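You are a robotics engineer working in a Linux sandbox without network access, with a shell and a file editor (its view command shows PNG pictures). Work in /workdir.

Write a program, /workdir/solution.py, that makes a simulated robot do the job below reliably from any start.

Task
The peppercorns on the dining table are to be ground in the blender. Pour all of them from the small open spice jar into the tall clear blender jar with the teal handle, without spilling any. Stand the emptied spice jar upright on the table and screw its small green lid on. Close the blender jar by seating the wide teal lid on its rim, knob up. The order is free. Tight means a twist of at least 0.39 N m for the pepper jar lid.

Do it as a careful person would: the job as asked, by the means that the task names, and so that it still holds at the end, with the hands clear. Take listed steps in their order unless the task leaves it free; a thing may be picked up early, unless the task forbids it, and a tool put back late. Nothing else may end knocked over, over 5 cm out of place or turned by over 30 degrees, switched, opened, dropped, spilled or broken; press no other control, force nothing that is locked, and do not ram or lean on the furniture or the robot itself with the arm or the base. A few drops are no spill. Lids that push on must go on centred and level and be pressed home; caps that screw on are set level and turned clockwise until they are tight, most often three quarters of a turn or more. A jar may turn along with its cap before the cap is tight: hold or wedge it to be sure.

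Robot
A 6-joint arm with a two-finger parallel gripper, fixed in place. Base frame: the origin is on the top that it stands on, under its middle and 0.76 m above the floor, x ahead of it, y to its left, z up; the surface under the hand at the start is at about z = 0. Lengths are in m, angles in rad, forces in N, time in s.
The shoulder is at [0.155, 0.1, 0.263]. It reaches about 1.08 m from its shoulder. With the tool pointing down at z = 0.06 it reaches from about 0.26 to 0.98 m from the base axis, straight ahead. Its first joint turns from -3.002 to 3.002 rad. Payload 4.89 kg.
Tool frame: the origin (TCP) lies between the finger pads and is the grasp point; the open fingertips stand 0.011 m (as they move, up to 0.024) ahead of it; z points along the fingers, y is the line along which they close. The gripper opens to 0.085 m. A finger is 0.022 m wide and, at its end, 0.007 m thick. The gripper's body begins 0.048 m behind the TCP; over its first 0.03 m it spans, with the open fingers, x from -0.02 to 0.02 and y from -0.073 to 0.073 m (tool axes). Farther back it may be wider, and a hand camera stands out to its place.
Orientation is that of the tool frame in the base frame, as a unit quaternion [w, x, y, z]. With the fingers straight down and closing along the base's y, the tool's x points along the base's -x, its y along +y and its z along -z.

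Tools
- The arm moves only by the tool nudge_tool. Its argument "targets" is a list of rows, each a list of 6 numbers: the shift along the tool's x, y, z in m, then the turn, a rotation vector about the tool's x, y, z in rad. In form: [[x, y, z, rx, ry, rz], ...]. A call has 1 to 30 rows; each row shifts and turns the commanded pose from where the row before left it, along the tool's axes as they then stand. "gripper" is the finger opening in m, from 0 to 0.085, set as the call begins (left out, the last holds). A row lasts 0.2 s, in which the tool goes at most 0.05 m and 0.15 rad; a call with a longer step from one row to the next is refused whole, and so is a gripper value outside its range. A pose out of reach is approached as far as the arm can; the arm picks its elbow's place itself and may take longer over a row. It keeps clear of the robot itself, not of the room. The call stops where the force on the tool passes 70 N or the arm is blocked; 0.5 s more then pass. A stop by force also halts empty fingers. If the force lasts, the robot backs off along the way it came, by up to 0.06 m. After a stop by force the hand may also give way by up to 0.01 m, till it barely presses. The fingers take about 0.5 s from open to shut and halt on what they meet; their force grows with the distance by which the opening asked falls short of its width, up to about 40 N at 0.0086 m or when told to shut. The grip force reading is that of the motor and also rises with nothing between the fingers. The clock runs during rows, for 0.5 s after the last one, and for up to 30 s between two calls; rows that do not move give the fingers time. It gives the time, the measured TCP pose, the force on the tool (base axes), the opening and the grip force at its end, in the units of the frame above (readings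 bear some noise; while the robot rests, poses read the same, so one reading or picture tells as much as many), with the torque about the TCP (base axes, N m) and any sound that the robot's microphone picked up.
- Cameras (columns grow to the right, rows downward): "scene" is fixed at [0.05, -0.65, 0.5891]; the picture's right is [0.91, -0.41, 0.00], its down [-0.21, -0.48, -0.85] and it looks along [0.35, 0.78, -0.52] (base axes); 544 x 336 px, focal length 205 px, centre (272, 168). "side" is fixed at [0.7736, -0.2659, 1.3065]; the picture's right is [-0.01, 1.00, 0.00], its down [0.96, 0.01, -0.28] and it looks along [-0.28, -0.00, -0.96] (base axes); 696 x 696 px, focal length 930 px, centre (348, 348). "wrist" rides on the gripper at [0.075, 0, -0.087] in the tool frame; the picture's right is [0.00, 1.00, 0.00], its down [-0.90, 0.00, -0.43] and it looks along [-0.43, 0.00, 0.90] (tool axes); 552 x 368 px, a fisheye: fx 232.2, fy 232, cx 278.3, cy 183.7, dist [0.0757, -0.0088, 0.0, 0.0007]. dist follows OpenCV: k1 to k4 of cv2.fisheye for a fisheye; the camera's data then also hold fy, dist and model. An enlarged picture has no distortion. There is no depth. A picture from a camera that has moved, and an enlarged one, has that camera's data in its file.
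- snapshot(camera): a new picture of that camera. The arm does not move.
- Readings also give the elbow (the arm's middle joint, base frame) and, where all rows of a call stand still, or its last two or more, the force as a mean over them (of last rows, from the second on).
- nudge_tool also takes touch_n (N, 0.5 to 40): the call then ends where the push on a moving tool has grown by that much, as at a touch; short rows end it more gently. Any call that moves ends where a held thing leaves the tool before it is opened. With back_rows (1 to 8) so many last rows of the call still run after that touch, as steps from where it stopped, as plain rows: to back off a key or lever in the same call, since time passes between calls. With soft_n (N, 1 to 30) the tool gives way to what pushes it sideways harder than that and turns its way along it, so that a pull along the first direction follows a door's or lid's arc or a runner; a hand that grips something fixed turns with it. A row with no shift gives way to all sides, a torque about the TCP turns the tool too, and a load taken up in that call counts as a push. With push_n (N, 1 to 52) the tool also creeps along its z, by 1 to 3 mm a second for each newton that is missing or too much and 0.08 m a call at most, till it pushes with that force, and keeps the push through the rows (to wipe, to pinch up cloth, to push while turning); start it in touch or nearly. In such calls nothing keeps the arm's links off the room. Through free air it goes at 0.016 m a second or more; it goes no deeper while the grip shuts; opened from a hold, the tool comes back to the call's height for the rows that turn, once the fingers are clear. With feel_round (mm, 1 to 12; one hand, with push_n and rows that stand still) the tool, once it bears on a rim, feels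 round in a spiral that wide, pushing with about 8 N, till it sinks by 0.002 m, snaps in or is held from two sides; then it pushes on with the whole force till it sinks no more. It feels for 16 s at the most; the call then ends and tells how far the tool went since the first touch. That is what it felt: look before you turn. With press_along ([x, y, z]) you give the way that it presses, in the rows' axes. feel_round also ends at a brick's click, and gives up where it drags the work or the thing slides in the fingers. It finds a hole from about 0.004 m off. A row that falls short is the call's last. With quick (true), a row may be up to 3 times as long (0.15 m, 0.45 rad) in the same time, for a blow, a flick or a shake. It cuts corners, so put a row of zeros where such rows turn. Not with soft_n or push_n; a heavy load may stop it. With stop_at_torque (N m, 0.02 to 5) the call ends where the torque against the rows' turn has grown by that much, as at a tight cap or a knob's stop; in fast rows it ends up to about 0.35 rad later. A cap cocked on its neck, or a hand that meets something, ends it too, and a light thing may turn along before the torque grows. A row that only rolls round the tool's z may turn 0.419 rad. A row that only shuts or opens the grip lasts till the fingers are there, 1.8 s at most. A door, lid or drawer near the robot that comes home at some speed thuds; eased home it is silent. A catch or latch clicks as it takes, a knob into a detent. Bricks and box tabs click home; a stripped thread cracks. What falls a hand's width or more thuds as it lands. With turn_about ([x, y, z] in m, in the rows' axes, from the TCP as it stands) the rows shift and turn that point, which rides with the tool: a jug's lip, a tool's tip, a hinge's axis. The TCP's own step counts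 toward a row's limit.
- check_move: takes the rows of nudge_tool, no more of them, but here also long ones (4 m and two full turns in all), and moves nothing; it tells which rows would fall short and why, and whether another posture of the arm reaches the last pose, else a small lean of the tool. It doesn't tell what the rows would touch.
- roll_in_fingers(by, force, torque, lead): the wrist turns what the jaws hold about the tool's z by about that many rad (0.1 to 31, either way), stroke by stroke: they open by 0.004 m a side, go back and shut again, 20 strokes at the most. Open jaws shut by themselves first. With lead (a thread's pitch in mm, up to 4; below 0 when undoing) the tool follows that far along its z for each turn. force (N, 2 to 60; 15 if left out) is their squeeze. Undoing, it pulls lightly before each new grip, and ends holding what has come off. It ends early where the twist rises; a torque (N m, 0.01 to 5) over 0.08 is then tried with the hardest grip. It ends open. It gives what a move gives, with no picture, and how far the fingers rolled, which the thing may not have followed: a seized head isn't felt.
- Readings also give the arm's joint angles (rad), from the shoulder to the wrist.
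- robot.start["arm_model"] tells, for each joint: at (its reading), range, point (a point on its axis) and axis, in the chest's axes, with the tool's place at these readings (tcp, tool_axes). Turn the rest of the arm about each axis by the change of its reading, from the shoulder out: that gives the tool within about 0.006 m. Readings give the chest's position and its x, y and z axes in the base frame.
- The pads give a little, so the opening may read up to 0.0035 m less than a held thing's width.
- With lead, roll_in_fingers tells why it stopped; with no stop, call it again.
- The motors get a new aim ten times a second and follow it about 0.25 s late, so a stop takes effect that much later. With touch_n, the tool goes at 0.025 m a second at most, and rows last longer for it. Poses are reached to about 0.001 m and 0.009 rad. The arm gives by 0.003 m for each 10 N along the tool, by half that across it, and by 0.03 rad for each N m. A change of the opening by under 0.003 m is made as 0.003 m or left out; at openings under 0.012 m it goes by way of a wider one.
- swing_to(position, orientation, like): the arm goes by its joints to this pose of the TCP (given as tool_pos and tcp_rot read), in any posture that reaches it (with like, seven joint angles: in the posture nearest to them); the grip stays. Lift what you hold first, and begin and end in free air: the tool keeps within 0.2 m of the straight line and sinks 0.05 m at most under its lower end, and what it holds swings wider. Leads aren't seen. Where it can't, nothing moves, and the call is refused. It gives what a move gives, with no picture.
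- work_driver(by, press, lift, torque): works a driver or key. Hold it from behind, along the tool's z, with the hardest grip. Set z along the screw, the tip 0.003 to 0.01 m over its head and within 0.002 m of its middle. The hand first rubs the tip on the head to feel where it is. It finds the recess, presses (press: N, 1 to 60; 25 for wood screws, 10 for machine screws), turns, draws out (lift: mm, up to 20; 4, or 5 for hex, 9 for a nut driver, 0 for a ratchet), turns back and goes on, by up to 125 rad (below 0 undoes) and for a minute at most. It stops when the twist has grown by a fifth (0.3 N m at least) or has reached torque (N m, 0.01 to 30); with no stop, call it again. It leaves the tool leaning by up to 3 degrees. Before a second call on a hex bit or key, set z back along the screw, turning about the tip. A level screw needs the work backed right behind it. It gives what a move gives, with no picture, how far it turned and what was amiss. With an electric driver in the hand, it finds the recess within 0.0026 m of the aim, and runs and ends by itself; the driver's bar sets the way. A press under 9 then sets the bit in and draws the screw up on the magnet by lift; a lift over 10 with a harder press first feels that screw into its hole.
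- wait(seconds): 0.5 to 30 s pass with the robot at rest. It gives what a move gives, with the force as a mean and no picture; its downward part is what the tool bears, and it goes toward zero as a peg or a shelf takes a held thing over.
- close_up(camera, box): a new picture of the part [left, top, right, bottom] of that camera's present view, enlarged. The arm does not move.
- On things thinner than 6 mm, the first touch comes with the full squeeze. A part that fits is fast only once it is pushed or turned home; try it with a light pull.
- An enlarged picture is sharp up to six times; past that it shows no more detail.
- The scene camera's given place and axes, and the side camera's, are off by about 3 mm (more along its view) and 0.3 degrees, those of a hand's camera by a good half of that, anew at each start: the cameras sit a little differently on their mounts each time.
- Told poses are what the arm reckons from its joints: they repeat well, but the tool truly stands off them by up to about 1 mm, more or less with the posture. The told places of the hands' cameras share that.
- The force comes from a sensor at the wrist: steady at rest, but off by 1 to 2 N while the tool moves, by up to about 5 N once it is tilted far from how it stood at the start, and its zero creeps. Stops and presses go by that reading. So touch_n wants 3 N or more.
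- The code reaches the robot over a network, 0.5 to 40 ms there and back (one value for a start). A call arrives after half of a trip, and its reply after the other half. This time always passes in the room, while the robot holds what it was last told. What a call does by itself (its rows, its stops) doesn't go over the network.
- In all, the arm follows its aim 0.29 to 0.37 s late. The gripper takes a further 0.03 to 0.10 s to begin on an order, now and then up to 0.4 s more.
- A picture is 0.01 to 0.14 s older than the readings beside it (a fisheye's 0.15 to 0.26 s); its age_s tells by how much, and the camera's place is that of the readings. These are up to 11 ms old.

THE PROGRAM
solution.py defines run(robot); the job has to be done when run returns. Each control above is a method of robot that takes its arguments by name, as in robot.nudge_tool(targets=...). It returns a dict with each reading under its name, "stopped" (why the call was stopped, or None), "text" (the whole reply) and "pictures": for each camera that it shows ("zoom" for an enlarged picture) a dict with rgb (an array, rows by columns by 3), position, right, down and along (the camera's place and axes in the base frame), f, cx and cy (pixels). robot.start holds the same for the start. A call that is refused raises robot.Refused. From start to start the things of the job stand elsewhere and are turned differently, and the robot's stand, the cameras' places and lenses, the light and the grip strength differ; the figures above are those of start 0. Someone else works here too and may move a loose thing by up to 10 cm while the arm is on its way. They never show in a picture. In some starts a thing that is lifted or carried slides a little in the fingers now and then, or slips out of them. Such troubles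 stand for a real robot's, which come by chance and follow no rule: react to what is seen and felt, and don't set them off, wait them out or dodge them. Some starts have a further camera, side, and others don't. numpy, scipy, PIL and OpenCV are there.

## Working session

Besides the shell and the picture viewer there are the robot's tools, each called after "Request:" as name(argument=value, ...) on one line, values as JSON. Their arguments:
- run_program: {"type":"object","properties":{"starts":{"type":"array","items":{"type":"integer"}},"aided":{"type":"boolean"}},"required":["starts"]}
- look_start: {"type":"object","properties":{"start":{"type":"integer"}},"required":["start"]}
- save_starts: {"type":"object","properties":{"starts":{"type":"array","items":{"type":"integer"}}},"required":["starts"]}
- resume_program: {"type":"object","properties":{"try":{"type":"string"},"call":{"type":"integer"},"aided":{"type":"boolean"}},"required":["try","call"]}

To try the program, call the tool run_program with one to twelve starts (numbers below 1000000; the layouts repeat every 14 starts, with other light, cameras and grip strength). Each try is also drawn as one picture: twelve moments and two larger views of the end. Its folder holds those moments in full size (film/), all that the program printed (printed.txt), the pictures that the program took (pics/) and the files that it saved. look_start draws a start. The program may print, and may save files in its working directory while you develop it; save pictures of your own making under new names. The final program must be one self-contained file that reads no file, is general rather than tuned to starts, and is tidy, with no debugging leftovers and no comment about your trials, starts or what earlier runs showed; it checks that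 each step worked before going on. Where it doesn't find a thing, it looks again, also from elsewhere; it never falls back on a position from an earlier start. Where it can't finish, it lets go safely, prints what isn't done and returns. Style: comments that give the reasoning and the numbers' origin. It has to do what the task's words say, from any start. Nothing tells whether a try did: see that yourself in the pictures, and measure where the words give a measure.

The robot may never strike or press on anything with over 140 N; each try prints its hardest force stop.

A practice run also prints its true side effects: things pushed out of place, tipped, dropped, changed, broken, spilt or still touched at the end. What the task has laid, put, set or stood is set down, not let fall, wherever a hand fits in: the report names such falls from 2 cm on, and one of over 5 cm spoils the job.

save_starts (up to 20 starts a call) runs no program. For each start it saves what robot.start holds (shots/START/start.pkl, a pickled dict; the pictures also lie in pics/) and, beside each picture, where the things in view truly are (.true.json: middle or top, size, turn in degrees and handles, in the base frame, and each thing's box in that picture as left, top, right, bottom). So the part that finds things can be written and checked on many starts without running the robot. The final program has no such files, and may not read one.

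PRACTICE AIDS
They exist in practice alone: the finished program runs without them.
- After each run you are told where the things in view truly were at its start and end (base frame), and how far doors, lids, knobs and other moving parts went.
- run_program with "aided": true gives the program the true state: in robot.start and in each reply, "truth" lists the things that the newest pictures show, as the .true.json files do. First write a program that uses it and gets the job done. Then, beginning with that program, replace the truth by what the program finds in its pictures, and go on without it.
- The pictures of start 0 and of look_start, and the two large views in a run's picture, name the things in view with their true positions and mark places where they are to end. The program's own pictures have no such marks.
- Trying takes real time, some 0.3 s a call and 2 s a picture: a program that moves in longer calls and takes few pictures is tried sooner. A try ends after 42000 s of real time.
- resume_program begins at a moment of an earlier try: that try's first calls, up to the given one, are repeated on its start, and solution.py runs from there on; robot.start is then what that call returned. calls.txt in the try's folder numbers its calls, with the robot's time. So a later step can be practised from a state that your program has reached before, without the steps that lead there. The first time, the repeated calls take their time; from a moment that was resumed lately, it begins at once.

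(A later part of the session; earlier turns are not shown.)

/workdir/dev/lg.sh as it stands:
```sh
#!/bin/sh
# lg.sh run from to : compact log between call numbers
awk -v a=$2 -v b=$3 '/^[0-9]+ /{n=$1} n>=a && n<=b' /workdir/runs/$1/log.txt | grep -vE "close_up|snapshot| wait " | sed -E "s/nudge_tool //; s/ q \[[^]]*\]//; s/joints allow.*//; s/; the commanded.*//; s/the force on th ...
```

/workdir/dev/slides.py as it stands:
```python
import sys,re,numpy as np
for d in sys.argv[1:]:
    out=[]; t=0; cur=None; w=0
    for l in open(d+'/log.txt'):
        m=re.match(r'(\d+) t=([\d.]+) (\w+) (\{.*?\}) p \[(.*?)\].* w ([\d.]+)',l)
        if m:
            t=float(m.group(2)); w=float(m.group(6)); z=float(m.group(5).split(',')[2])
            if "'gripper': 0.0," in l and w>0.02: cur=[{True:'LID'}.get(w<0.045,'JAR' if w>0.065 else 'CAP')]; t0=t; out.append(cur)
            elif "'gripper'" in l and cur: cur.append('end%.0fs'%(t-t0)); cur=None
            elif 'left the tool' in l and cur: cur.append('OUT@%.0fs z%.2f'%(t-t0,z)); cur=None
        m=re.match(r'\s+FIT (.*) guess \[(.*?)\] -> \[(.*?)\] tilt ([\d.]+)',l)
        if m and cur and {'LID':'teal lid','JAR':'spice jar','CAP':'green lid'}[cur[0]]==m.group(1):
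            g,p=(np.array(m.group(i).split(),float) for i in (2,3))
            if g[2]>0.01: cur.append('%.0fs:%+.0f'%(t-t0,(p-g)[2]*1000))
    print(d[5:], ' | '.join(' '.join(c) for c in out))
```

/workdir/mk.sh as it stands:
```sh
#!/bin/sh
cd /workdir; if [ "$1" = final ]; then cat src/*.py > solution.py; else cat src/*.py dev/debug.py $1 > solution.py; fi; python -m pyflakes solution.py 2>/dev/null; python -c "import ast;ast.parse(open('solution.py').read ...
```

```bash
cd /workdir && cat runs/021_start28/printed.txt | cut -c1-150; dev/lg.sh 021_start28 8 24
```

```text
turned p [ 0.4009 -0.3657  0.0534] F [-0.3, 0.2, 4.5] T [0.05, 0.02, -0.04] w 0.0874 g 3.0 stopped in row 20: the torque grew by the amount a
     CAP ([0.403, -0.364, 0.094], -144.0, 0) JAR ([0.403, -0.364, 0.049], -111.0, 0) rel 327.0
freed p [ 0.4011 -0.3659  0.0579] F [0.0, 0.1, -0.3] T [-0.02, 0.0, -0.03] w 0.085 g 0.1 
     CAP ([0.403, -0.365, 0.094], -144.0, 0) JAR ([0.403, -0.365, 0.049], -111.0, 0) rel 327.0
lift p [ 0.4009 -0.3646  0.0696] F [0.4, -0.3, -0.3] T [0.04, 0.04, -0.02] w 0.085 g 0.0 
     CAP ([0.403, -0.365, 0.094], -144.0, 0) JAR ([0.403, -0.365, 0.049], -111.0, 0) rel 327.0
turned p [ 0.4067 -0.3702  0.0535] F [-0.4, 0.5, 5.3] T [0.05, 0.01, -0.05] w 0.0874 g 2.6 stopped in row 3: the torque grew by the amount as
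     CAP ([0.406, -0.368, 0.094], -150.0, 0) JAR ([0.406, -0.368, 0.049], -116.0, 0) rel 326.0
freed p [ 0.4068 -0.3701  0.058 ] F [0.0, 0.1, -0.2] T [0.0, -0.01, -0.02] w 0.085 g 0.2 
     CAP ([0.405, -0.369, 0.094], -150.0, 0) JAR ([0.405, -0.369, 0.049], -116.0, 0) rel 326.0
lift p [ 0.4067 -0.3697  0.07  ] F [-0.3, -0.5, -0.4] T [0.06, -0.06, -0.02] w 0.085 g 0.0 
     CAP ([0.405, -0.369, 0.094], -150.0, 0) JAR ([0.405, -0.369, 0.049], -116.0, 0) rel 326.0
turned p [ 0.4089 -0.373   0.0535] F [0.1, 0.1, 4.8] T [0.05, 0.04, -0.06] w 0.0877 g 2.9 stopped in row 3: the torque grew by the amount as
     CAP ([0.407, -0.37, 0.094], -154.0, 0) JAR ([0.407, -0.37, 0.049], -120.0, 0) rel 326.0
freed p [ 0.4088 -0.3727  0.058 ] F [0.1, -0.3, 0.0] T [0.04, -0.01, 0.0] w 0.085 g 0.1 
     CAP ([0.407, -0.37, 0.094], -154.0, 0) JAR ([0.407, -0.37, 0.049], -120.0, 0) rel 326.0
lift p [ 0.4087 -0.3727  0.0698] F [0.1, -0.2, -0.2] T [0.02, 0.0, -0.02] w 0.085 g 0.1 
     CAP ([0.407, -0.37, 0.094], -154.0, 0) JAR ([0.407, -0.37, 0.049], -120.0, 0) rel 326.0
turned p [ 0.4114 -0.3739  0.0535] F [0.4, 0.3, 5.7] T [0.05, 0.03, -0.08] w 0.0877 g 2.6 stopped in row 3: the torque grew by the amount as
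     CAP ([0.409, -0.371, 0.094], -158.0, 0) JAR ([0.409, -0.371, 0.049], -124.0, 0) rel 326.0
freed p [ 0.4114 -0.3737  0.0577] F [0.2, -0.3, -0.2] T [0.04, 0.03, -0.01] w 0.085 g 0.0 
     CAP ([0.409, -0.371, 0.094], -158.0, 0) JAR ([0.409, -0.371, 0.049], -124.0, 0) rel 326.0
lift p [ 0.4106 -0.3735  0.0691] F [0.0, -0.3, -0.4] T [0.02, 0.0, -0.02] w 0.085 g 0.0 
     CAP ([0.409, -0.371, 0.094], -158.0, 0) JAR ([0.409, -0.371, 0.049], -124.0, 0) rel 326.0
8 t=121.1 {'touch_n': 6, 'n': 9} p [0.4008, -0.3619, 0.0954] F [0.1, -0.4, 0.2] T [0.05, 0.0, 0.0] w 0.085 
 TRUTH [('pepper jar', [0.4, -0.362, 0.049], 0), ('blender jar', [0.328, -0.024, 0.095], 0), ('blender lid', [0.09, -0.288, 0.022], 0), ('blender jar rim', [0.303, -0.028, 0.19], None), ('pepper jar lid', [0.4,
 FIT closed spice jar guess [ 0.4005 -0.3625 0. ] -> [ 0.4003 -0.3626 -0.0018] tilt 0.0 share 1.00
11 t=127.5 {'touch_n': 4, 'n': 26} p [0.401, -0.363, 0.0559] F [-0.2, -0.5, 0.2] T [0.05, -0.01, 0.0] w 0.085 stopped in row 24: TOUCH
12 t=129.9 {'push_n': 52, 'n': 8} p [0.4016, -0.3645, 0.054] F [-6.3, 4.8, 52.3] T [0.07, -0.12, 0.04] w 0.0881 
13 t=131.0 {'n': 2} p [0.4017, -0.3646, 0.054] F [-4.1, 6.6, 54.3] T [0.03, -0.06, 0.01] w 0.0881 
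14 t=132.2 {'n': 2} p [0.4018, -0.3648, 0.054] F [-4.4, 6.8, 56.9] T [0.07, -0.07, 0.0] w 0.0881 
15 t=133.3 {'n': 2} p [0.4021, -0.365, 0.0539] F [-5.2, 8.6, 62.8] T [0.04, -0.08, -0.01] w 0.0881 
16 t=138.1 {'stop_at_torque': 0.4700, 'n': 30} p [0.4009, -0.3657, 0.0534] F [-0.3, 0.2, 4.5] T [0.05, 0.02, -0.04] w 0.0874 stopped in row 20: the torque grew by the amount asked
17 t=139.8 {'push_n': 2, 'n': 5} p [0.4011, -0.3659, 0.0536] F [-0.8, 0.4, 2.9] T [0.03, -0.03, 0.01] w 0.087 
18 t=140.8 {'n': 1} p [0.4012, -0.366, 0.0573] F [0.1, -0.4, -0.7] T [0.06, 0.01, 0.0] w 0.0862 
19 t=143.0 {'gripper': 0.074, 'n': 3} p [0.4012, -0.366, 0.057] F [0.1, -0.3, -0.9] T [0.04, 0.01, -0.01] w 0.0819 
20 t=144.4 {'gripper': 0.085, 'n': 3} p [0.4011, -0.3659, 0.0579] F [0.0, 0.1, -0.3] T [-0.02, 0.0, -0.03] w 0.085 
21 t=145.3 {'n': 1} p [0.4009, -0.3646, 0.0696] F [0.4, -0.3, -0.3] T [0.04, 0.04, -0.02] w 0.085 
22 t=147.3 {'n': 6} p [0.4005, -0.3655, 0.1654] F [-0.2, -0.4, -0.3] T [0.05, -0.03, -0.01] w 0.085 
23 t=148.7 {'gripper': 0.085, 'n': 3} p [0.4005, -0.3655, 0.1653] F [0.2, -0.3, -0.3] T [0.04, 0.01, -0.02] w 0.085 
24 t=152.3 {'n': 14} p [0.4006, -0.3627, 0.1649] F [0.4, -0.3, -0.2] T [0.03, 0.05, 0.01] w 0.085 
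NOTE chose tighten the green lid ((2.3561), 3.0) gap [0.0262 0.1715 0.1504]
```

```bash
cd /workdir && ./mk.sh && cat > dev/chk.py <<'EOF'
import sys,re,numpy as np
# per run: taps and strokes, gaps, troubles
for d in sys.argv[1:]:
    L=open(d+'/log.txt').read().split('\n')
    taps=[re.search(r"p \[.*?, .*?, (.*?)\]",l).group(1)[:5] for l in L if "'touch_n': 4" in l]
    strokes=[(re.search(r"stopped in row (\d+)",l) or [0,'-'])[1] for l in L if re.search(r"stop_at_torque': (np.float64\()?0\.[2-6]",l)]
    gaps=[(re.search(r'chose (\w+ ?\w* ?\w* ?\w*)',l).group(1).replace('the ',''),min(map(float,re.search(r'gap \[(.*)\]',l).group(1).split()))) for l in L if 'NOTE chose' in l and 'gap [' in l]
    tr=[l[13:70] for l in L if 'TROUBLE' in l]
    unw=sum("'gripper': 0.074" in l for l in L)
    print(d[5:], 'taps',' '.join(taps),'| strokes',strokes,'unwedge',unw,'| tight gaps',[(a,round(b*1000)) for a,b in gaps if b<0.012], '| reach' if any('out of reach' in l for l in L) else '', '| thud' if any('thud' in l for l in L) else '', L[-2][5:])
    for t in tr[:6]: print('      ',t)
EOF
python dev/chk.py runs/018_start3*
```

```text
1295 solution.py
018_start30 taps 0.058 0.109 0.056 0.223 | strokes ['20'] unwedge 0 | tight gaps [('pour ', 8)]   end calls 151 real 338
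       the arm stopped: stopped in row 5: the held thing left th
       the arm stopped: stopped in row 3: the held thing left th
018_start31 taps 0.058 0.110 0.055 0.223 | strokes ['19'] unwedge 0 | tight gaps [('pour ', 8)]   end calls 138 real 304
       the arm stopped: stopped in row 3: the held thing left th
018_start32 taps 0.058 0.109 0.056 0.055 0.225 | strokes ['-', '3'] unwedge 0 | tight gaps [('pour ', 8)]   end calls 137 real 330
       the arm stopped: stopped in row 4: the held thing left th
018_start33 taps 0.058 0.109 0.055 0.055 0.223 | strokes ['19', '3'] unwedge 0 | tight gaps [('pour ', 8)]   end calls 149 real 329
       the arm stopped: stopped in row 1: the held thing left th
       the arm stopped: stopped in row 3: the held thing left th
018_start34 taps 0.058 0.109 0.056 0.226 | strokes ['18'] unwedge 0 | tight gaps [('pour ', 8)]   end calls 122 real 274
       the arm stopped: stopped in row 3: the held thing left th
018_start35 taps 0.057 0.108 0.056 0.224 | strokes ['26'] unwedge 0 | tight gaps [('pour ', 8)]   end calls 131 real 300
018_start36 taps 0.057 0.109 0.055 0.226 | strokes ['20'] unwedge 0 | tight gaps [('pour ', 9)]   end calls 138 real 291
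018_start37 taps 0.056 0.109 0.055 0.224 | strokes ['20'] unwedge 0 | tight gaps [('pour ', 8)]  | thud end calls 196 real 400
       the arm stopped: stopped in row 7: the held thing left th
       the arm stopped: stopped in row 6: the held thing left th
       the arm stopped: stopped in row 6: the held thing left th
018_start38 taps 0.051 0.109 0.056 0.223 | strokes ['18'] unwedge 0 | tight gaps [('pour ', 8)]  | thud end calls 172 real 402
       the arm stopped: stopped in row 7: the held thing left th
       the arm stopped: stopped in row 24: the held thing left t
018_start39 taps 0.057 0.109 0.056 0.224 | strokes ['20'] unwedge 0 | tight gaps [('pour ', 8)]   end calls 132 real 292
```

Request:
run_program(starts=[28,38,40,41,42,43,44,45,46,47,48,49])

```text
start 28: the program ran to its end; ended at 182 s after 131 calls; force stops 0; side effects: none; picture: runs/022_start28/film.png
truly, at the start (base frame, m): pepper jar middle [0.396, -0.359, 0.049], turned -67.0 degrees; blender jar middle [0.328, -0.024, 0.095], turned 8.0 degrees; dining table top [0.304, -0.332, 0.0], turned 135.0 degrees; blender lid middle [0.09, -0.288, 0.022], turned -129.0 degrees; blender jar rim top [0.303, -0.028, 0.19], turned 8.0 degrees
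truly, at the end (base frame, m): pepper jar middle [0.405, -0.365, 0.049], turned -110.0 degrees; blender jar middle [0.329, -0.024, 0.095], turned 8.0 degrees; dining table top [0.304, -0.332, 0.0], turned 135.0 degrees; blender lid middle [0.306, -0.027, 0.204], turned -70.0 degrees; blender jar rim top [0.303, -0.028, 0.19], turned 8.0 degrees; pepper jar lid middle [0.405, -0.365, 0.094], turned -142.0 degrees

start 38: the program ran to its end; ended at 176 s after 131 calls; force stops 0; side effects: none; picture: runs/022_start38/film.png
truly, at the start (base frame, m): pepper jar middle [0.395, -0.37, 0.049], turned 76.0 degrees; blender jar middle [0.308, -0.077, 0.095], turned -69.0 degrees; dining table top [0.304, -0.332, 0.0], turned 135.0 degrees; blender lid middle [0.146, -0.298, 0.022], turned 148.0 degrees; blender jar rim top [0.299, -0.053, 0.19], turned -69.0 degrees
truly, at the end (base frame, m): pepper jar middle [0.396, -0.37, 0.049], turned 45.0 degrees; blender jar middle [0.308, -0.077, 0.095], turned -69.0 degrees; dining table top [0.304, -0.332, 0.0], turned 135.0 degrees; blender lid middle [0.299, -0.052, 0.204], turned -150.0 degrees; blender jar rim top [0.299, -0.053, 0.19], turned -69.0 degrees; pepper jar lid middle [0.396, -0.37, 0.094], turned -139.0 degrees

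start 40: the program ran to its end; ended at 177 s after 129 calls; force stops 0; side effects: none; picture: runs/022_start40/film.png
truly, at the start (base frame, m): pepper jar middle [0.373, -0.346, 0.049], turned -45.0 degrees; blender jar middle [0.256, -0.104, 0.095], turned -49.0 degrees; dining table top [0.304, -0.332, 0.0], turned 135.0 degrees; blender lid middle [0.173, -0.258, 0.022], turned 51.0 degrees; blender jar rim top [0.239, -0.085, 0.19], turned -49.0 degrees
truly, at the end (base frame, m): pepper jar middle [0.382, -0.356, 0.049], turned -86.0 degrees; blender jar middle [0.256, -0.104, 0.095], turned -49.0 degrees; dining table top [0.304, -0.332, 0.0], turned 135.0 degrees; blender lid middle [0.236, -0.084, 0.204], turned 90.0 degrees; blender jar rim top [0.239, -0.085, 0.19], turned -49.0 degrees; pepper jar lid middle [0.382, -0.356, 0.094], turned -152.0 degrees

start 41: the program ran to its end; ended at 179 s after 130 calls; force stops 0; side effects: none; picture: runs/022_start41/film.png
truly, at the start (base frame, m): pepper jar middle [0.356, -0.374, 0.049], turned -57.0 degrees; blender jar middle [0.333, -0.049, 0.095], turned 164.0 degrees; dining table top [0.304, -0.332, 0.0], turned 135.0 degrees; blender lid middle [0.17, -0.288, 0.022], turned 65.0 degrees; blender jar rim top [0.357, -0.056, 0.19], turned 164.0 degrees
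truly, at the end (base frame, m): pepper jar middle [0.358, -0.388, 0.049], turned -108.0 degrees; blender jar middle [0.333, -0.049, 0.095], turned 164.0 degrees; dining table top [0.304, -0.332, 0.0], turned 135.0 degrees; blender lid middle [0.356, -0.053, 0.204], turned 125.0 degrees; blender jar rim top [0.357, -0.056, 0.19], turned 164.0 degrees; pepper jar lid middle [0.358, -0.388, 0.094], turned -173.0 degrees

start 42: the program ran to its end; ended at 175 s after 130 calls; force stops 0; side effects: none; picture: runs/022_start42/film.png
truly, at the start (base frame, m): pepper jar middle [0.396, -0.359, 0.049], turned -67.0 degrees; blender jar middle [0.328, -0.024, 0.095], turned 8.0 degrees; dining table top [0.304, -0.332, 0.0], turned 135.0 degrees; blender lid middle [0.09, -0.288, 0.022], turned -129.0 degrees; blender jar rim top [0.303, -0.028, 0.19], turned 8.0 degrees
truly, at the end (base frame, m): pepper jar middle [0.401, -0.363, 0.049], turned -100.0 degrees; blender jar middle [0.328, -0.024, 0.095], turned 8.0 degrees; dining table top [0.304, -0.332, 0.0], turned 135.0 degrees; blender lid middle [0.304, -0.026, 0.204], turned -71.0 degrees; blender jar rim top [0.303, -0.028, 0.19], turned 8.0 degrees; pepper jar lid middle [0.401, -0.363, 0.094], turned -134.0 degrees

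start 43: the program ran to its end; ended at 176 s after 135 calls; force stops 0; side effects: none; picture: runs/022_start43/film.png
truly, at the start (base frame, m): pepper jar middle [0.409, -0.437, 0.049], turned 135.0 degrees; blender jar middle [0.408, -0.051, 0.095], turned -7.0 degrees; dining table top [0.304, -0.332, 0.0], turned 135.0 degrees; blender lid middle [0.279, -0.357, 0.022], turned -175.0 degrees; blender jar rim top [0.383, -0.047, 0.19], turned -7.0 degrees
truly, at the end (base frame, m): pepper jar middle [0.414, -0.436, 0.049], turned 126.0 degrees; blender jar middle [0.408, -0.051, 0.095], turned -7.0 degrees; dining table top [0.304, -0.332, 0.0], turned 135.0 degrees; blender lid middle [0.384, -0.047, 0.204], turned -129.0 degrees; blender jar rim top [0.383, -0.047, 0.19], turned -7.0 degrees; pepper jar lid middle [0.414, -0.436, 0.094], turned -138.0 degrees

start 44: the program ran to its end; ended at 174 s after 130 calls; force stops 0; side effects: none; picture: runs/022_start44/film.png
truly, at the start (base frame, m): pepper jar middle [0.431, -0.342, 0.049], turned 171.0 degrees; blender jar middle [0.358, 0.029, 0.095], turned 64.0 degrees; dining table top [0.339, -0.297, 0.0], turned 135.0 degrees; blender lid middle [0.217, -0.285, 0.022], turned 68.0 degrees; blender jar rim top [0.347, 0.006, 0.19], turned 64.0 degrees
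truly, at the end (base frame, m): pepper jar middle [0.439, -0.353, 0.049], turned 127.0 degrees; blender jar middle [0.358, 0.029, 0.095], turned 64.0 degrees; dining table top [0.339, -0.297, 0.0], turned 135.0 degrees; blender lid middle [0.349, 0.006, 0.204], turned 128.0 degrees; blender jar rim top [0.347, 0.006, 0.19], turned 64.0 degrees; pepper jar lid middle [0.439, -0.353, 0.094], turned -166.0 degrees

start 45: the program ran to its end; ended at 176 s after 130 calls; force stops 0; side effects: none; picture: runs/022_start45/film.png
truly, at the start (base frame, m): pepper jar middle [0.419, -0.433, 0.049], turned 176.0 degrees; blender jar middle [0.399, -0.076, 0.095], turned 91.0 degrees; dining table top [0.339, -0.297, 0.0], turned 135.0 degrees; blender lid middle [0.203, -0.309, 0.022], turned 36.0 degrees; blender jar rim top [0.4, -0.101, 0.19], turned 91.0 degrees
truly, at the end (base frame, m): pepper jar middle [0.413, -0.432, 0.049], turned 161.0 degrees; blender jar middle [0.399, -0.076, 0.095], turned 91.0 degrees; dining table top [0.339, -0.297, 0.0], turned 135.0 degrees; blender lid middle [0.4, -0.102, 0.204], turned 84.0 degrees; blender jar rim top [0.4, -0.101, 0.19], turned 91.0 degrees; pepper jar lid middle [0.413, -0.432, 0.094], turned -130.0 degrees

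start 46: the program ran to its end; ended at 177 s after 139 calls; force stops 0; side effects: none; picture: runs/022_start46/film.png
truly, at the start (base frame, m): pepper jar middle [0.426, -0.371, 0.049], turned -174.0 degrees; blender jar middle [0.418, -0.007, 0.095], turned -141.0 degrees; dining table top [0.339, -0.297, 0.0], turned 135.0 degrees; blender lid middle [0.219, -0.229, 0.022], turned 49.0 degrees; blender jar rim top [0.438, 0.009, 0.19], turned -141.0 degrees
truly, at the end (base frame, m): pepper jar middle [0.458, -0.331, 0.049], turned 149.0 degrees; blender jar middle [0.418, -0.007, 0.095], turned -141.0 degrees; dining table top [0.339, -0.297, 0.0], turned 135.0 degrees; blender lid middle [0.436, 0.009, 0.204], turned 109.0 degrees; blender jar rim top [0.438, 0.009, 0.19], turned -141.0 degrees; pepper jar lid middle [0.458, -0.331, 0.094], turned -161.0 degrees

start 47: the program ran to its end; ended at 178 s after 135 calls; force stops 0; side effects: none; picture: runs/022_start47/film.png
truly, at the start (base frame, m): pepper jar middle [0.453, -0.375, 0.049], turned 88.0 degrees; blender jar middle [0.409, -0.004, 0.095], turned 160.0 degrees; dining table top [0.304, -0.332, 0.0], turned 135.0 degrees; blender lid middle [0.222, -0.274, 0.022], turned 137.0 degrees; blender jar rim top [0.433, -0.013, 0.19], turned 160.0 degrees
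truly, at the end (base frame, m): pepper jar middle [0.454, -0.379, 0.049], turned 67.0 degrees; blender jar middle [0.409, -0.004, 0.095], turned 160.0 degrees; dining table top [0.304, -0.332, 0.0], turned 135.0 degrees; blender lid middle [0.433, -0.013, 0.204], turned -163.0 degrees; blender jar rim top [0.433, -0.013, 0.19], turned 160.0 degrees; pepper jar lid middle [0.454, -0.379, 0.094], turned -145.0 degrees

start 48: the program ran to its end; ended at 170 s after 130 calls; force stops 0; side effects: none; picture: runs/022_start48/film.png
truly, at the start (base frame, m): pepper jar middle [0.298, -0.411, 0.049], turned 54.0 degrees; blender jar middle [0.334, -0.152, 0.095], turned 24.0 degrees; dining table top [0.304, -0.332, 0.0], turned 135.0 degrees; blender lid middle [0.143, -0.3, 0.022], turned -140.0 degrees; blender jar rim top [0.31, -0.162, 0.19], turned 24.0 degrees
truly, at the end (base frame, m): pepper jar middle [0.302, -0.416, 0.049], turned 24.0 degrees; blender jar middle [0.334, -0.152, 0.095], turned 24.0 degrees; dining table top [0.304, -0.332, 0.0], turned 135.0 degrees; blender lid middle [0.311, -0.158, 0.204], turned -95.0 degrees; blender jar rim top [0.31, -0.162, 0.19], turned 24.0 degrees; pepper jar lid middle [0.302, -0.416, 0.094], turned -163.0 degrees

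start 49: the program ran to its end; ended at 224 s after 170 calls; force stops 0; side effects: none; picture: runs/022_start49/film.png
truly, at the start (base frame, m): pepper jar middle [0.462, -0.397, 0.049], turned -10.0 degrees; blender jar middle [0.395, -0.047, 0.095], turned -26.0 degrees; dining table top [0.304, -0.332, 0.0], turned 135.0 degrees; blender lid middle [0.281, -0.349, 0.022], turned 150.0 degrees; blender jar rim top [0.372, -0.035, 0.19], turned -26.0 degrees
truly, at the end (base frame, m): pepper jar middle [0.417, -0.475, 0.049], turned -70.0 degrees; blender jar middle [0.395, -0.047, 0.095], turned -26.0 degrees; dining table top [0.304, -0.332, 0.0], turned 135.0 degrees; blender lid middle [0.373, -0.035, 0.204], turned -165.0 degrees; blender jar rim top [0.372, -0.035, 0.19], turned -26.0 degrees
Mishap: the fingers do not get round the green lid.
```

```bash
cd /workdir && python dev/chk.py runs/022*; python dev/slides.py runs/022*; dev/lg.sh 022_start49 36 100 | cut -c1-180
```

```text
022_start28 taps 0.054 0.110 0.055 0.224 | strokes ['20'] unwedge 1 | tight gaps [('pour ', 8), ('take teal lid', 7)]   end calls 131 real 410
022_start38 taps 0.055 0.110 0.055 0.225 | strokes ['19'] unwedge 1 | tight gaps [('pour ', 8)]   end calls 131 real 389
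022_start40 taps 0.057 0.104 0.056 0.240 | strokes ['21'] unwedge 1 | tight gaps [('pour ', 8)]   end calls 129 real 372
       the arm stopped: stopped in row 1: the held thing left th
022_start41 taps 0.058 0.11 0.057 0.226 | strokes ['25'] unwedge 1 | tight gaps [('pour ', 9)]   end calls 130 real 377
022_start42 taps 0.058 0.109 0.056 0.226 | strokes ['18'] unwedge 1 | tight gaps [('pour ', 9), ('take teal lid', 8)]   end calls 130 real 376
022_start43 taps 0.059 0.117 0.108 0.057 0.223 | strokes ['20'] unwedge 1 | tight gaps [('pour ', 9)]   end calls 135 real 371
022_start44 taps 0.057 0.109 0.057 0.223 | strokes ['24'] unwedge 1 | tight gaps [('pour ', 8)]   end calls 130 real 375
022_start45 taps 0.059 0.104 0.055 0.224 | strokes ['17'] unwedge 1 | tight gaps [('pour ', 8)]   end calls 130 real 375
       the arm stopped: stopped in row 1: the held thing left th
022_start46 taps 0.058 0.110 0.056 0.226 | strokes ['23'] unwedge 1 | tight gaps [('pour ', 9)]   end calls 139 real 376
022_start47 taps 0.058 0.118 0.11 0.055 0.224 | strokes ['20'] unwedge 1 | tight gaps [('pour ', 8)]   end calls 135 real 369
022_start48 taps 0.058 0.109 0.056 0.226 | strokes ['20'] unwedge 1 | tight gaps [('pour ', 8)]   end calls 130 real 367
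022_start49 taps 0.058 0.109 0.056 0.224 | strokes ['24'] unwedge 1 | tight gaps [('pour ', 9)]   end calls 170 real 448
       the fingers do not get round the green lid
       the arm stopped: stopped in row 1: the held thing left th
022_start28 JAR 2s:-1 7s:-1 32s:+1 end38s | CAP 2s:-3 5s:-2 end21s | LID 3s:-3 9s:-3 end17s
022_start38 JAR 2s:+0 7s:-0 31s:+4 end36s | CAP 2s:-2 5s:-1 end23s | LID 2s:-1 8s:-0 end15s
022_start40 JAR 2s:-2 7s:-1 31s:-2 end37s | CAP 2s:-3 5s:-2 end22s | LID 3s:-4 7s:-17 end15s
022_start41 JAR 2s:+0 8s:+1 32s:-0 end37s | CAP 2s:-2 5s:-0 end21s | LID 2s:-1 7s:-2 end15s
022_start42 JAR 2s:-2 7s:-2 30s:-1 end36s | CAP 2s:-3 5s:-3 end22s | LID 3s:-4 8s:-2 end16s
022_start43 JAR 2s:-2 8s:-1 31s:-1 end37s | CAP 2s:-2 6s:-1 12s:-1 end28s | LID 2s:-2 6s:-3 end14s
022_start44 JAR 2s:+1 8s:+1 32s:+1 end37s | CAP 2s:+2 5s:+3 end20s | LID 2s:+2 7s:+2 end15s
022_start45 JAR 2s:+1 8s:+0 32s:+3 end39s | CAP 2s:+1 5s:+8 end21s | LID 2s:+1 7s:+1 end14s
022_start46 JAR 2s:-2 8s:-1 32s:-1 end38s | CAP 2s:-2 8s:-1 end23s | LID 2s:-2 8s:-2 end15s
022_start47 JAR 2s:-0 8s:+1 31s:+0 end37s | CAP 2s:-1 5s:+0 12s:+0 end26s | LID 2s:-0 7s:-0 end14s
022_start48 JAR 2s:+0 7s:+0 30s:+1 end36s | CAP 2s:+2 5s:+3 end21s | LID 2s:+1 7s:+2 end15s
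022_start49 JAR 2s:-3 8s:-2 32s:-2 end37s | CAP 2s:-3 8s:-1 end27s | LID 2s:-3 7s:-2 end14s
36 t=46.7 {'n': 16} p [0.4623, -0.4015, 0.098] F [1.7, 0.6, -2.6] T [0.12, -0.13, 0.07] w 0.0664 
NOTE chose set down the spice jar (array([ 0.464, -0.398, 0. ]), (0.7853)) gap [0.0543 0.025 0.1592]
 FIT spice jar guess [ 0.4642 -0.3986 0.0401] -> [ 0.4643 -0.3988 0.0379] tilt 0.3 share 0.98
39 t=48.9 {'n': 2} p [0.4613, -0.4009, 0.0787] F [1.9, 0.1, -2.7] T [0.17, -0.12, 0.12] w 0.0664 
40 t=52.0 {'touch_n': 4, 'n': 21} p [0.4611, -0.4017, 0.0583] F [1.8, 0.6, -1.9] T [0.11, -0.13, 0.07] w 0.0664 stopped in row 13: TOUCH
41 t=53.5 {'gripper': 0.085, 'n': 3} p [0.4611, -0.4017, 0.0582] F [1.9, 0.5, -2.0] T [0.11, -0.1, 0.08] w 0.0851 
42 t=55.1 {'n': 5} p [0.4121, -0.4507, 0.0974] F [1.8, 0.4, -1.9] T [0.11, -0.08, 0.09] w 0.0851 
43 t=57.8 {'n': 10} p [0.4637, -0.4727, 0.1734] F [-0.1, 0.0, 0.0] T [0.01, -0.01, -0.02] w 0.0851 
NOTE chose look at the spice jar None gap 
 FIT spice jar guess [ 0.464 -0.398 0. ] -> [ 0.4631 -0.4013 -0.0021] tilt 0.0 share 1.00
NOTE pepper False
47 t=60.2 {'n': 3} p [0.4818, -0.5105, 0.0894] F [0.1, 0.6, 0.3] T [-0.08, 0.02, 0.0] w 0.0851 
NOTE chose look at the green lid None gap 
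 FIT green lid guess [ 0.4824 -0.5107 0. ] -> [ 0.4799 -0.5114 -0.0015] tilt 0.0 share 1.00
NOTE underside False
51 t=62.8 {'gripper': 0.079, 'n': 3} p [0.4818, -0.5104, 0.0895] F [0.3, 0.3, 0.6] T [-0.04, 0.05, 0.0] w 0.0792 
52 t=68.2 {'n': 23} p [0.4803, -0.5115, 0.0996] F [0.2, 0.1, 0.5] T [-0.01, 0.03, -0.01] w 0.0792 
NOTE chose take the green lid ((4.1887), 1.5707) gap [0.0827 0.0308 0.4309]
 FIT green lid guess [ 0.4799 -0.5114 0. ] -> [ 0.4817 -0.5078 -0.0015] tilt 0.0 share 1.00
55 t=71.6 {'touch_n': 6, 'n': 8} p [0.482, -0.5084, 0.0695] F [0.2, 0.2, 1.5] T [0.05, 0.05, -0.03] w 0.0796 stopped in row 8: TOUCH
 FIT green lid guess [ 0.4817 -0.5078 0. ] -> [ 0.4818 -0.5079 -0.0013] tilt 0.0 share 1.00
58 t=73.8 {'n': 2} p [0.48, -0.5115, 0.0992] F [0.0, 0.3, 0.0] T [-0.02, -0.01, -0.02] w 0.0792 
59 t=74.7 {'n': 1} p [0.4815, -0.5075, 0.1001] F [-0.3, 0.4, -0.1] T [-0.06, -0.06, -0.01] w 0.0792 
NOTE chose take the green lid ((4.1887), 1.5707) gap [0.0832 0.0291 0.4334]
 FIT green lid guess [ 0.4817 -0.5078 0. ] -> [ 0.4818 -0.508 -0.0015] tilt 0.0 share 1.00
62 t=78.2 {'touch_n': 6, 'n': 8} p [0.4828, -0.5085, 0.0688] F [0.4, 0.3, 0.9] T [-0.01, 0.05, -0.02] w 0.0792 stopped in row 8: TOUCH
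 FIT green lid guess [ 0.4818 -0.508 0. ] -> [ 0.4819 -0.5078 -0.0013] tilt 0.0 share 1.00
65 t=80.3 {'n': 2} p [0.4817, -0.5068, 0.0999] F [0.3, 0.4, -0.4] T [-0.05, 0.05, 0.0] w 0.0792 
66 t=81.2 {'n': 1} p [0.4821, -0.5084, 0.1] F [-0.1, 0.0, 0.1] T [0.0, -0.03, -0.01] w 0.0792 
NOTE chose take the green lid ((4.1887), 1.5707) gap [0.0832 0.0293 0.4334]
 FIT green lid guess [ 0.4818 -0.508 0. ] -> [ 0.482 -0.5076 -0.0014] tilt 0.0 share 1.00
69 t=84.7 {'touch_n': 6, 'n': 8} p [0.4822, -0.5079, 0.069] F [0.4, 0.1, 1.4] T [0.03, 0.13, 0.02] w 0.0796 stopped in row 8: TOUCH
 FIT green lid guess [ 0.482 -0.5076 0. ] -> [ 0.4817 -0.5079 -0.0013] tilt 0.0 share 1.00
72 t=86.9 {'n': 2} p [0.4824, -0.508, 0.1001] F [-0.4, 0.0, -0.1] T [0.0, -0.07, -0.03] w 0.0792 
NOTE TROUBLE the fingers do not get round the green lid
73 t=88.3 {'gripper': 0.085, 'n': 3} p [0.4825, -0.5081, 0.1002] F [0.0, 0.5, -0.1] T [-0.07, -0.02, -0.02] w 0.0851 
74 t=89.4 {'n': 2} p [0.4824, -0.5082, 0.1296] F [-0.3, 0.6, -0.2] T [-0.08, -0.03, -0.02] w 0.0851 
75 t=92.9 {'n': 14} p [0.379, -0.2207, 0.481] F [0.1, 0.2, -0.1] T [-0.03, 0.02, -0.03] w 0.0851 
 FIT teal lid guess [ 0.283 -0.3498 0. ] -> [ 0.2815 -0.3505 -0.0025] tilt 0.0 share 1.00
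 FIT green lid guess [ 0.482 -0.5076 0. ] -> [ 0.4806 -0.5104 0.0003] tilt 0.0 share 0.96
 FIT spice jar guess [ 0.4631 -0.4013 0. ] -> [ 0.4664 -0.4088 0.0042] tilt 0.0 share 0.07
 FIT spice jar guess [ 0.4631 -0.4013 0. ] -> [ 0.4618 -0.4003 -0.0004] tilt 0.0 share 0.09
 FIT spice jar guess [ 0.4631 -0.4013 0. ] -> [ 0.4631 -0.4013 0. ] tilt 0.0 share 0.00
 FIT spice jar guess [ 0.41 -0.461 0. ] -> [ 0.4078 -0.4618 0.0005] tilt 0.0 share 0.97
 FIT blender jar guess [ 0.3751 -0.0375 0. ] -> [ 0.3735 -0.0372 -0.0013] tilt 0.0 share 0.75
87 t=98.2 {'n': 14} p [0.479, -0.5105, 0.0893] F [0.1, 0.7, 0.3] T [-0.11, 0.01, -0.01] w 0.0851 
NOTE chose look at the green lid None gap 
 FIT green lid guess [ 0.4807 -0.5106 0. ] -> [ 0.4806 -0.5114 -0.0015] tilt 0.0 share 1.00
NOTE underside False
91 t=100.6 {'gripper': 0.079, 'n': 3} p [0.4791, -0.5103, 0.0894] F [-0.1, 0.9, 0.1] T [-0.12, -0.01, 0.01] w 0.0792 
92 t=105.2 {'n': 19} p [0.4805, -0.5114, 0.1001] F [-0.3, 0.2, 0.3] T [-0.04, -0.04, 0.0] w 0.0792 
NOTE chose take the green lid ((0.0), 1.5707) gap [0.0814 0.012 0.4705]
 FIT green lid guess [ 0.4806 -0.5114 0. ] -> [ 0.4782 -0.5086 -0.0017] tilt 0.0 share 1.00
95 t=108.5 {'touch_n': 6, 'n': 8} p [0.4781, -0.5086, 0.0649] F [-0.2, 0.1, 0.3] T [-0.02, -0.02, 0.0] w 0.0792 
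 FIT green lid guess [ 0.4782 -0.5086 0. ] -> [ 0.4784 -0.5086 -0.0012] tilt 0.0 share 1.00
98 t=112.3 {'touch_n': 6, 'n': 10} p [0.4785, -0.5085, 0.0199] F [-0.4, 0.3, -0.1] T [-0.03, -0.07, 0.0] w 0.0792 
 FIT green lid guess [ 0.4784 -0.5086 0. ] -> [ 0.4785 -0.5086 -0.0012] tilt 0.0 share 1.00
```

View /workdir/runs/022_start49/film.png

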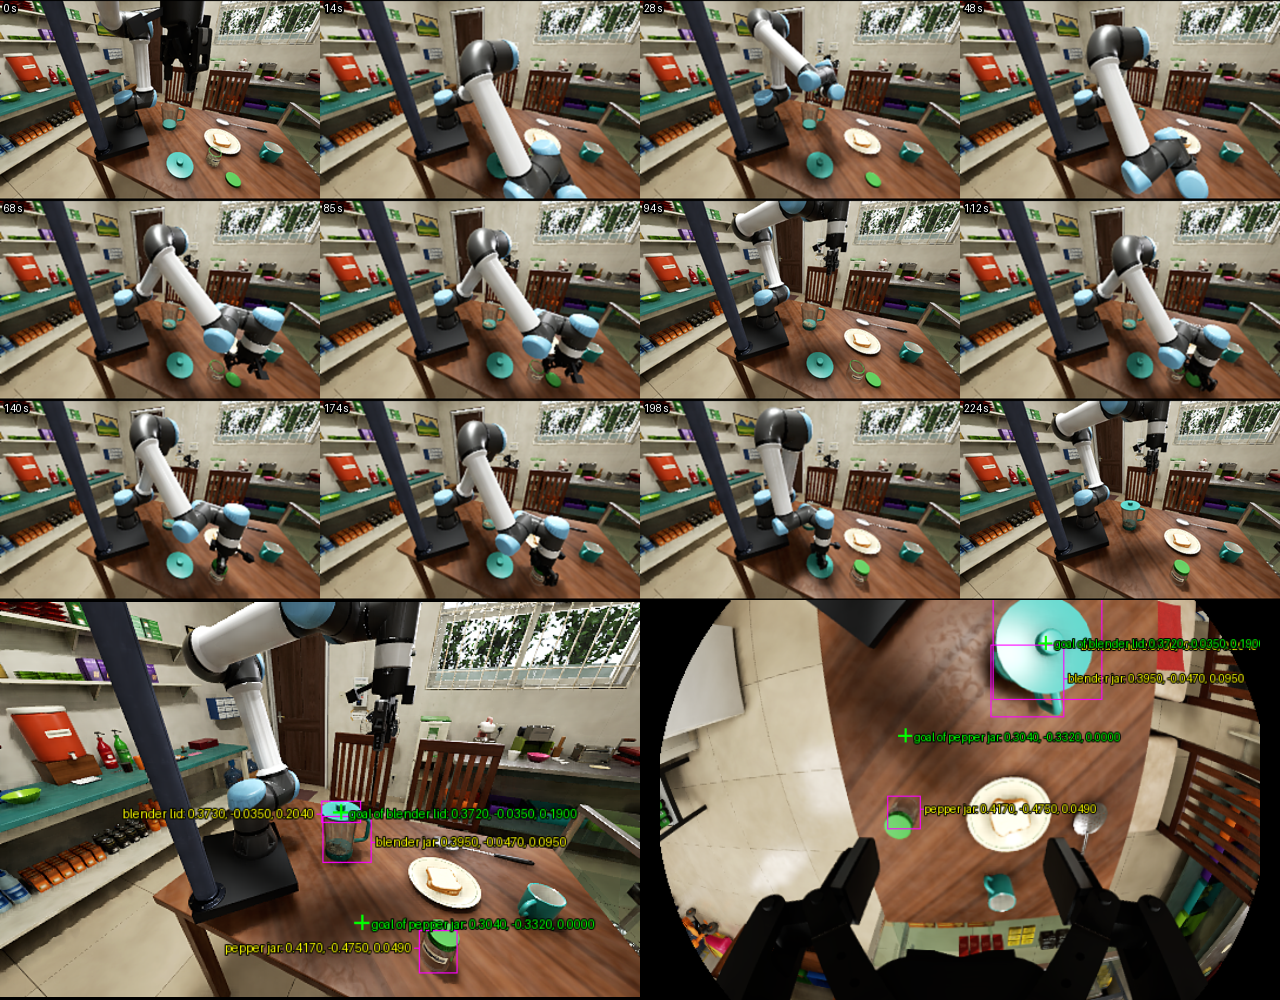

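```bash
cd /workdir && wc -l src/*.py && cat mk.sh && cat src/0_head.py src/a_geometry.py
```

```text
   52 src/0_head.py
  124 src/a_geometry.py
  186 src/b_vision.py
  102 src/c_arm.py
   88 src/d_room.py
  135 src/e_table.py
  229 src/f_hand.py
  315 src/g_job.py
 1231 total
#!/bin/sh
cd /workdir; if [ "$1" = final ]; then cat src/*.py > solution.py; else cat src/*.py dev/debug.py $1 > solution.py; fi; python -m pyflakes solution.py 2>/dev/null; python -c "import ast;ast.parse(open('solution.py').read())"; wc -l solution.py
"""Pours the peppercorns into the blender, screws the spice jar shut and puts the blender's lid on.

Things are found by colour and measured by fitting their round outlines in enlarged pictures. Moves
are chosen among candidates by the room that a model of the arm has. Each step looks again before
it touches anything and checks its result; after a mishap the table is surveyed anew.
"""
import contextlib
import itertools
from collections import namedtuple

import cv2
import numpy as np
from scipy import ndimage
from scipy.spatial.transform import Rotation, Slerp


# ---------------------------------------------------------------- the things

# Sizes in m, as measured in enlarged pictures. `outline` lists the circles (radius, height) that
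# bound the coloured part: the ring on the glass jar's neck, the blender's foot, a lid's disc.
Shape = namedtuple("Shape", "name colour outline hollow radius height")
JAR = Shape("spice jar", "green", ((0.03135, 0.0822),), True, 0.034, 0.098)
CAP = Shape("green lid", "green", ((0.0315, 0.001), (0.0313, 0.0137)), False, 0.0315, 0.015)
CLOSED_JAR = Shape("closed spice jar", "green", ((0.03135, 0.0822), (0.0313, 0.101)), False, 0.034, 0.102)
BLENDER = Shape("blender jar", "teal", ((0.0553, 0.0), (0.0555, 0.027)), False, 0.065, 0.19)
LID = Shape("teal lid", "teal", ((0.0717, 0.008), (0.0719, 0.016)), False, 0.072, 0.043)

# The middle line of the blender's handle: (distance from the jar's axis, height).
HANDLE_BOW = np.array([(0.075, 0.17), (0.095, 0.168), (0.108, 0.155), (0.11, 0.13),
                       (0.108, 0.105), (0.105, 0.08), (0.092, 0.064), (0.072, 0.06)])
NECK_RADIUS = 0.027  # inside the spice jar's mouth

# A lid sinks by `depth` past its vessel's rim if it is centred to within `play`.
Seat = namedtuple("Seat", "vessel depth play")
SEATS = {CAP: Seat(JAR, 0.009, 0.0008), LID: Seat(BLENDER, 0.008, 0.005)}

# The pads close on the thing's axis, `ahead` of the TCP, with their lowest corner `floor` above its foot.
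# The jar is held on its straight wall; a lid as deeply as the table, or the disc under its knob, allows.
Grasp = namedtuple("Grasp", "floor ahead opening width")
GRASPS = {
    JAR: Grasp(0.04, 0.003, 0.085, 0.068),
    CAP: Grasp(0.0015, 0.012, 0.079, 0.062),
    LID: Grasp(0.019, 0.012, 0.06, 0.035),
}


class Trouble(Exception):
    """A step did not go as planned; the message says what was seen or felt."""


class NoRoom(Trouble):
    """No candidate move keeps clear of everything."""


# ---------------------------------------------------------------- poses

UP = np.array([0.0, 0.0, 1.0])
DOWN = np.pi / 2  # as a dip: the fingers point straight down
Pose = namedtuple("Pose", "p R")  # of the TCP; with a leading axis, a whole path


def turn(vector):
    return Rotation.from_rotvec(vector).as_matrix()


def heading(azimuth):
    return np.array([np.cos(azimuth), np.sin(azimuth), 0.0])


def unit(vector):
    return vector / np.linalg.norm(vector, axis=-1, keepdims=True)


def at_height(point, z):
    return np.array([point[0], point[1], z])


def apart(a, b):
    """Distance in plan."""
    return float(np.hypot(a[0] - b[0], a[1] - b[1]))


def pointing(azimuth, dip=DOWN):
    """Tool axes with the fingers `dip` below level, closing level, and the camera on top."""
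    z = np.cos(dip) * heading(azimuth) - np.sin(dip) * UP
    x = np.sin(dip) * heading(azimuth) + np.cos(dip) * UP
    return np.column_stack([x, np.cross(z, x), z])


def moved(pose, shift):
    return Pose(pose.p + shift, pose.R)


def drawn_back(pose, distance):
    return moved(pose, -distance * pose.R[:, 2])


def line(*poses):
    """The straight path through poses, in steps of 15 mm or 0.08 rad at most."""
    ps, Rs = [poses[0].p[None]], [poses[0].R[None]]
    for a, b in zip(poses, poses[1:]):
        rotation = Rotation.from_matrix(b.R @ a.R.T).as_rotvec()
        steps = int(max(np.linalg.norm(b.p - a.p) / 0.015, np.linalg.norm(rotation) / 0.08)) + 1
        t = np.arange(1, steps + 1)[:, None] / steps
        ps.append(a.p + t * (b.p - a.p))
        Rs.append(turn(t * rotation) @ a.R)
    return Pose(np.concatenate(ps), np.concatenate(Rs))


def pose_at(path, index):
    return Pose(path.p[index], path.R[index])


# ---------------------------------------------------------------- the arm

class Kinematics:
    """Closed-form model of the arm, in the elbow-up posture in which it starts.

    Joints 2, 3 and 4 have parallel axes, so the arm is a planar chain that stands a fixed
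    distance to the left of joint 1. The lengths come from robot.start["arm_model"].
    """

    def __init__(self, start):
        model = start["arm_model"]
        real = [0, 1, 3, 4, 5, 6]  # the model's third entry is a dummy
        points = np.array(model["point"])[real] + start["chest position"]
        axes = np.array(model["axis"])[real]
        self.base, left = points[0], axes[1]
        self.left_of = (points - self.base) @ left
        flat = points - np.outer(self.left_of, left)
        self.upper, self.fore = np.linalg.norm(np.diff(flat[1:4], axis=0), axis=1)
        self.link = (points[4] - points[5]) @ axes[4]
        wrist = points[4] - self.link * axes[4]
        self.hand = np.linalg.norm(np.array(model["tcp"]) + start["chest position"] - wrist)
        self.limits = np.array(model["range"])[real]
        self.limits[2] = 0.25, 2.79  # a straight elbow is singular; folded further, the arm meets itself
        self.limits[4] = 0.38, np.pi - 0.38  # so is a tool in line with the elbow's axis

    @staticmethod
    def _frame(q1):
        zero = np.zeros_like(q1)
        return np.stack([np.cos(q1), np.sin(q1), zero], -1), np.stack([-np.sin(q1), np.cos(q1), zero], -1)

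    def joints(self, pose):
        """Joint angles for a pose or a path; NaN where it is out of reach."""
        x, z = pose.R[..., 0], pose.R[..., 2]
        wrist = pose.p - self.hand * z - self.base
        with np.errstate(invalid="ignore"):
            q1 = np.arctan2(wrist[..., 1], wrist[..., 0])
            q1 = q1 - np.arcsin(self.left_of[4] / np.hypot(wrist[..., 0], wrist[..., 1]))
            ahead, left = self._frame(q1)
            q5 = np.arccos(np.sum(z * left, -1))
            lean = np.arctan2(-z[..., 2], np.sum(z * ahead, -1))
            link = np.sin(lean)[..., None] * ahead + np.cos(lean)[..., None] * UP
            u, h = np.sum((wrist - self.link * link) * ahead, -1), (wrist - self.link * link)[..., 2]
            q3 = np.arccos((u * u + h * h - self.upper ** 2 - self.fore ** 2) / (2 * self.upper * self.fore))
            q2 = np.arctan2(u, h) - np.arctan2(self.fore * np.sin(q3), self.upper + self.fore * np.cos(q3))
            middle = self.limits[3].mean()
            q4 = (q2 + q3 + np.pi / 2 - lean - middle + np.pi) % (2 * np.pi) + middle - np.pi
            q6 = np.arctan2(np.sum(x * np.cross(link, z), -1), -np.sum(x * link, -1))
        return np.stack([q1, q2, q3, q4, q5, q6], -1)

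    def corners(self, q):
        """Where the arm bends, from the shoulder to the wrist."""
        ahead, left = self._frame(q[..., 0])

        def along(angle):
            return np.sin(angle)[..., None] * ahead + np.cos(angle)[..., None] * UP

        shoulder = self.base + self.left_of[1] * left
        upper_end = shoulder + self.upper * along(q[..., 1])
        elbow = upper_end + (self.left_of[2] - self.left_of[1]) * left
        fore_end = elbow + self.fore * along(q[..., 1] + q[..., 2])
        bend = fore_end + (self.left_of[4] - self.left_of[2]) * left
        wrist = bend + self.link * along(q[..., 1] + q[..., 2] - q[..., 3] + np.pi / 2)
        return shoulder, upper_end, elbow, fore_end, bend, wrist
```

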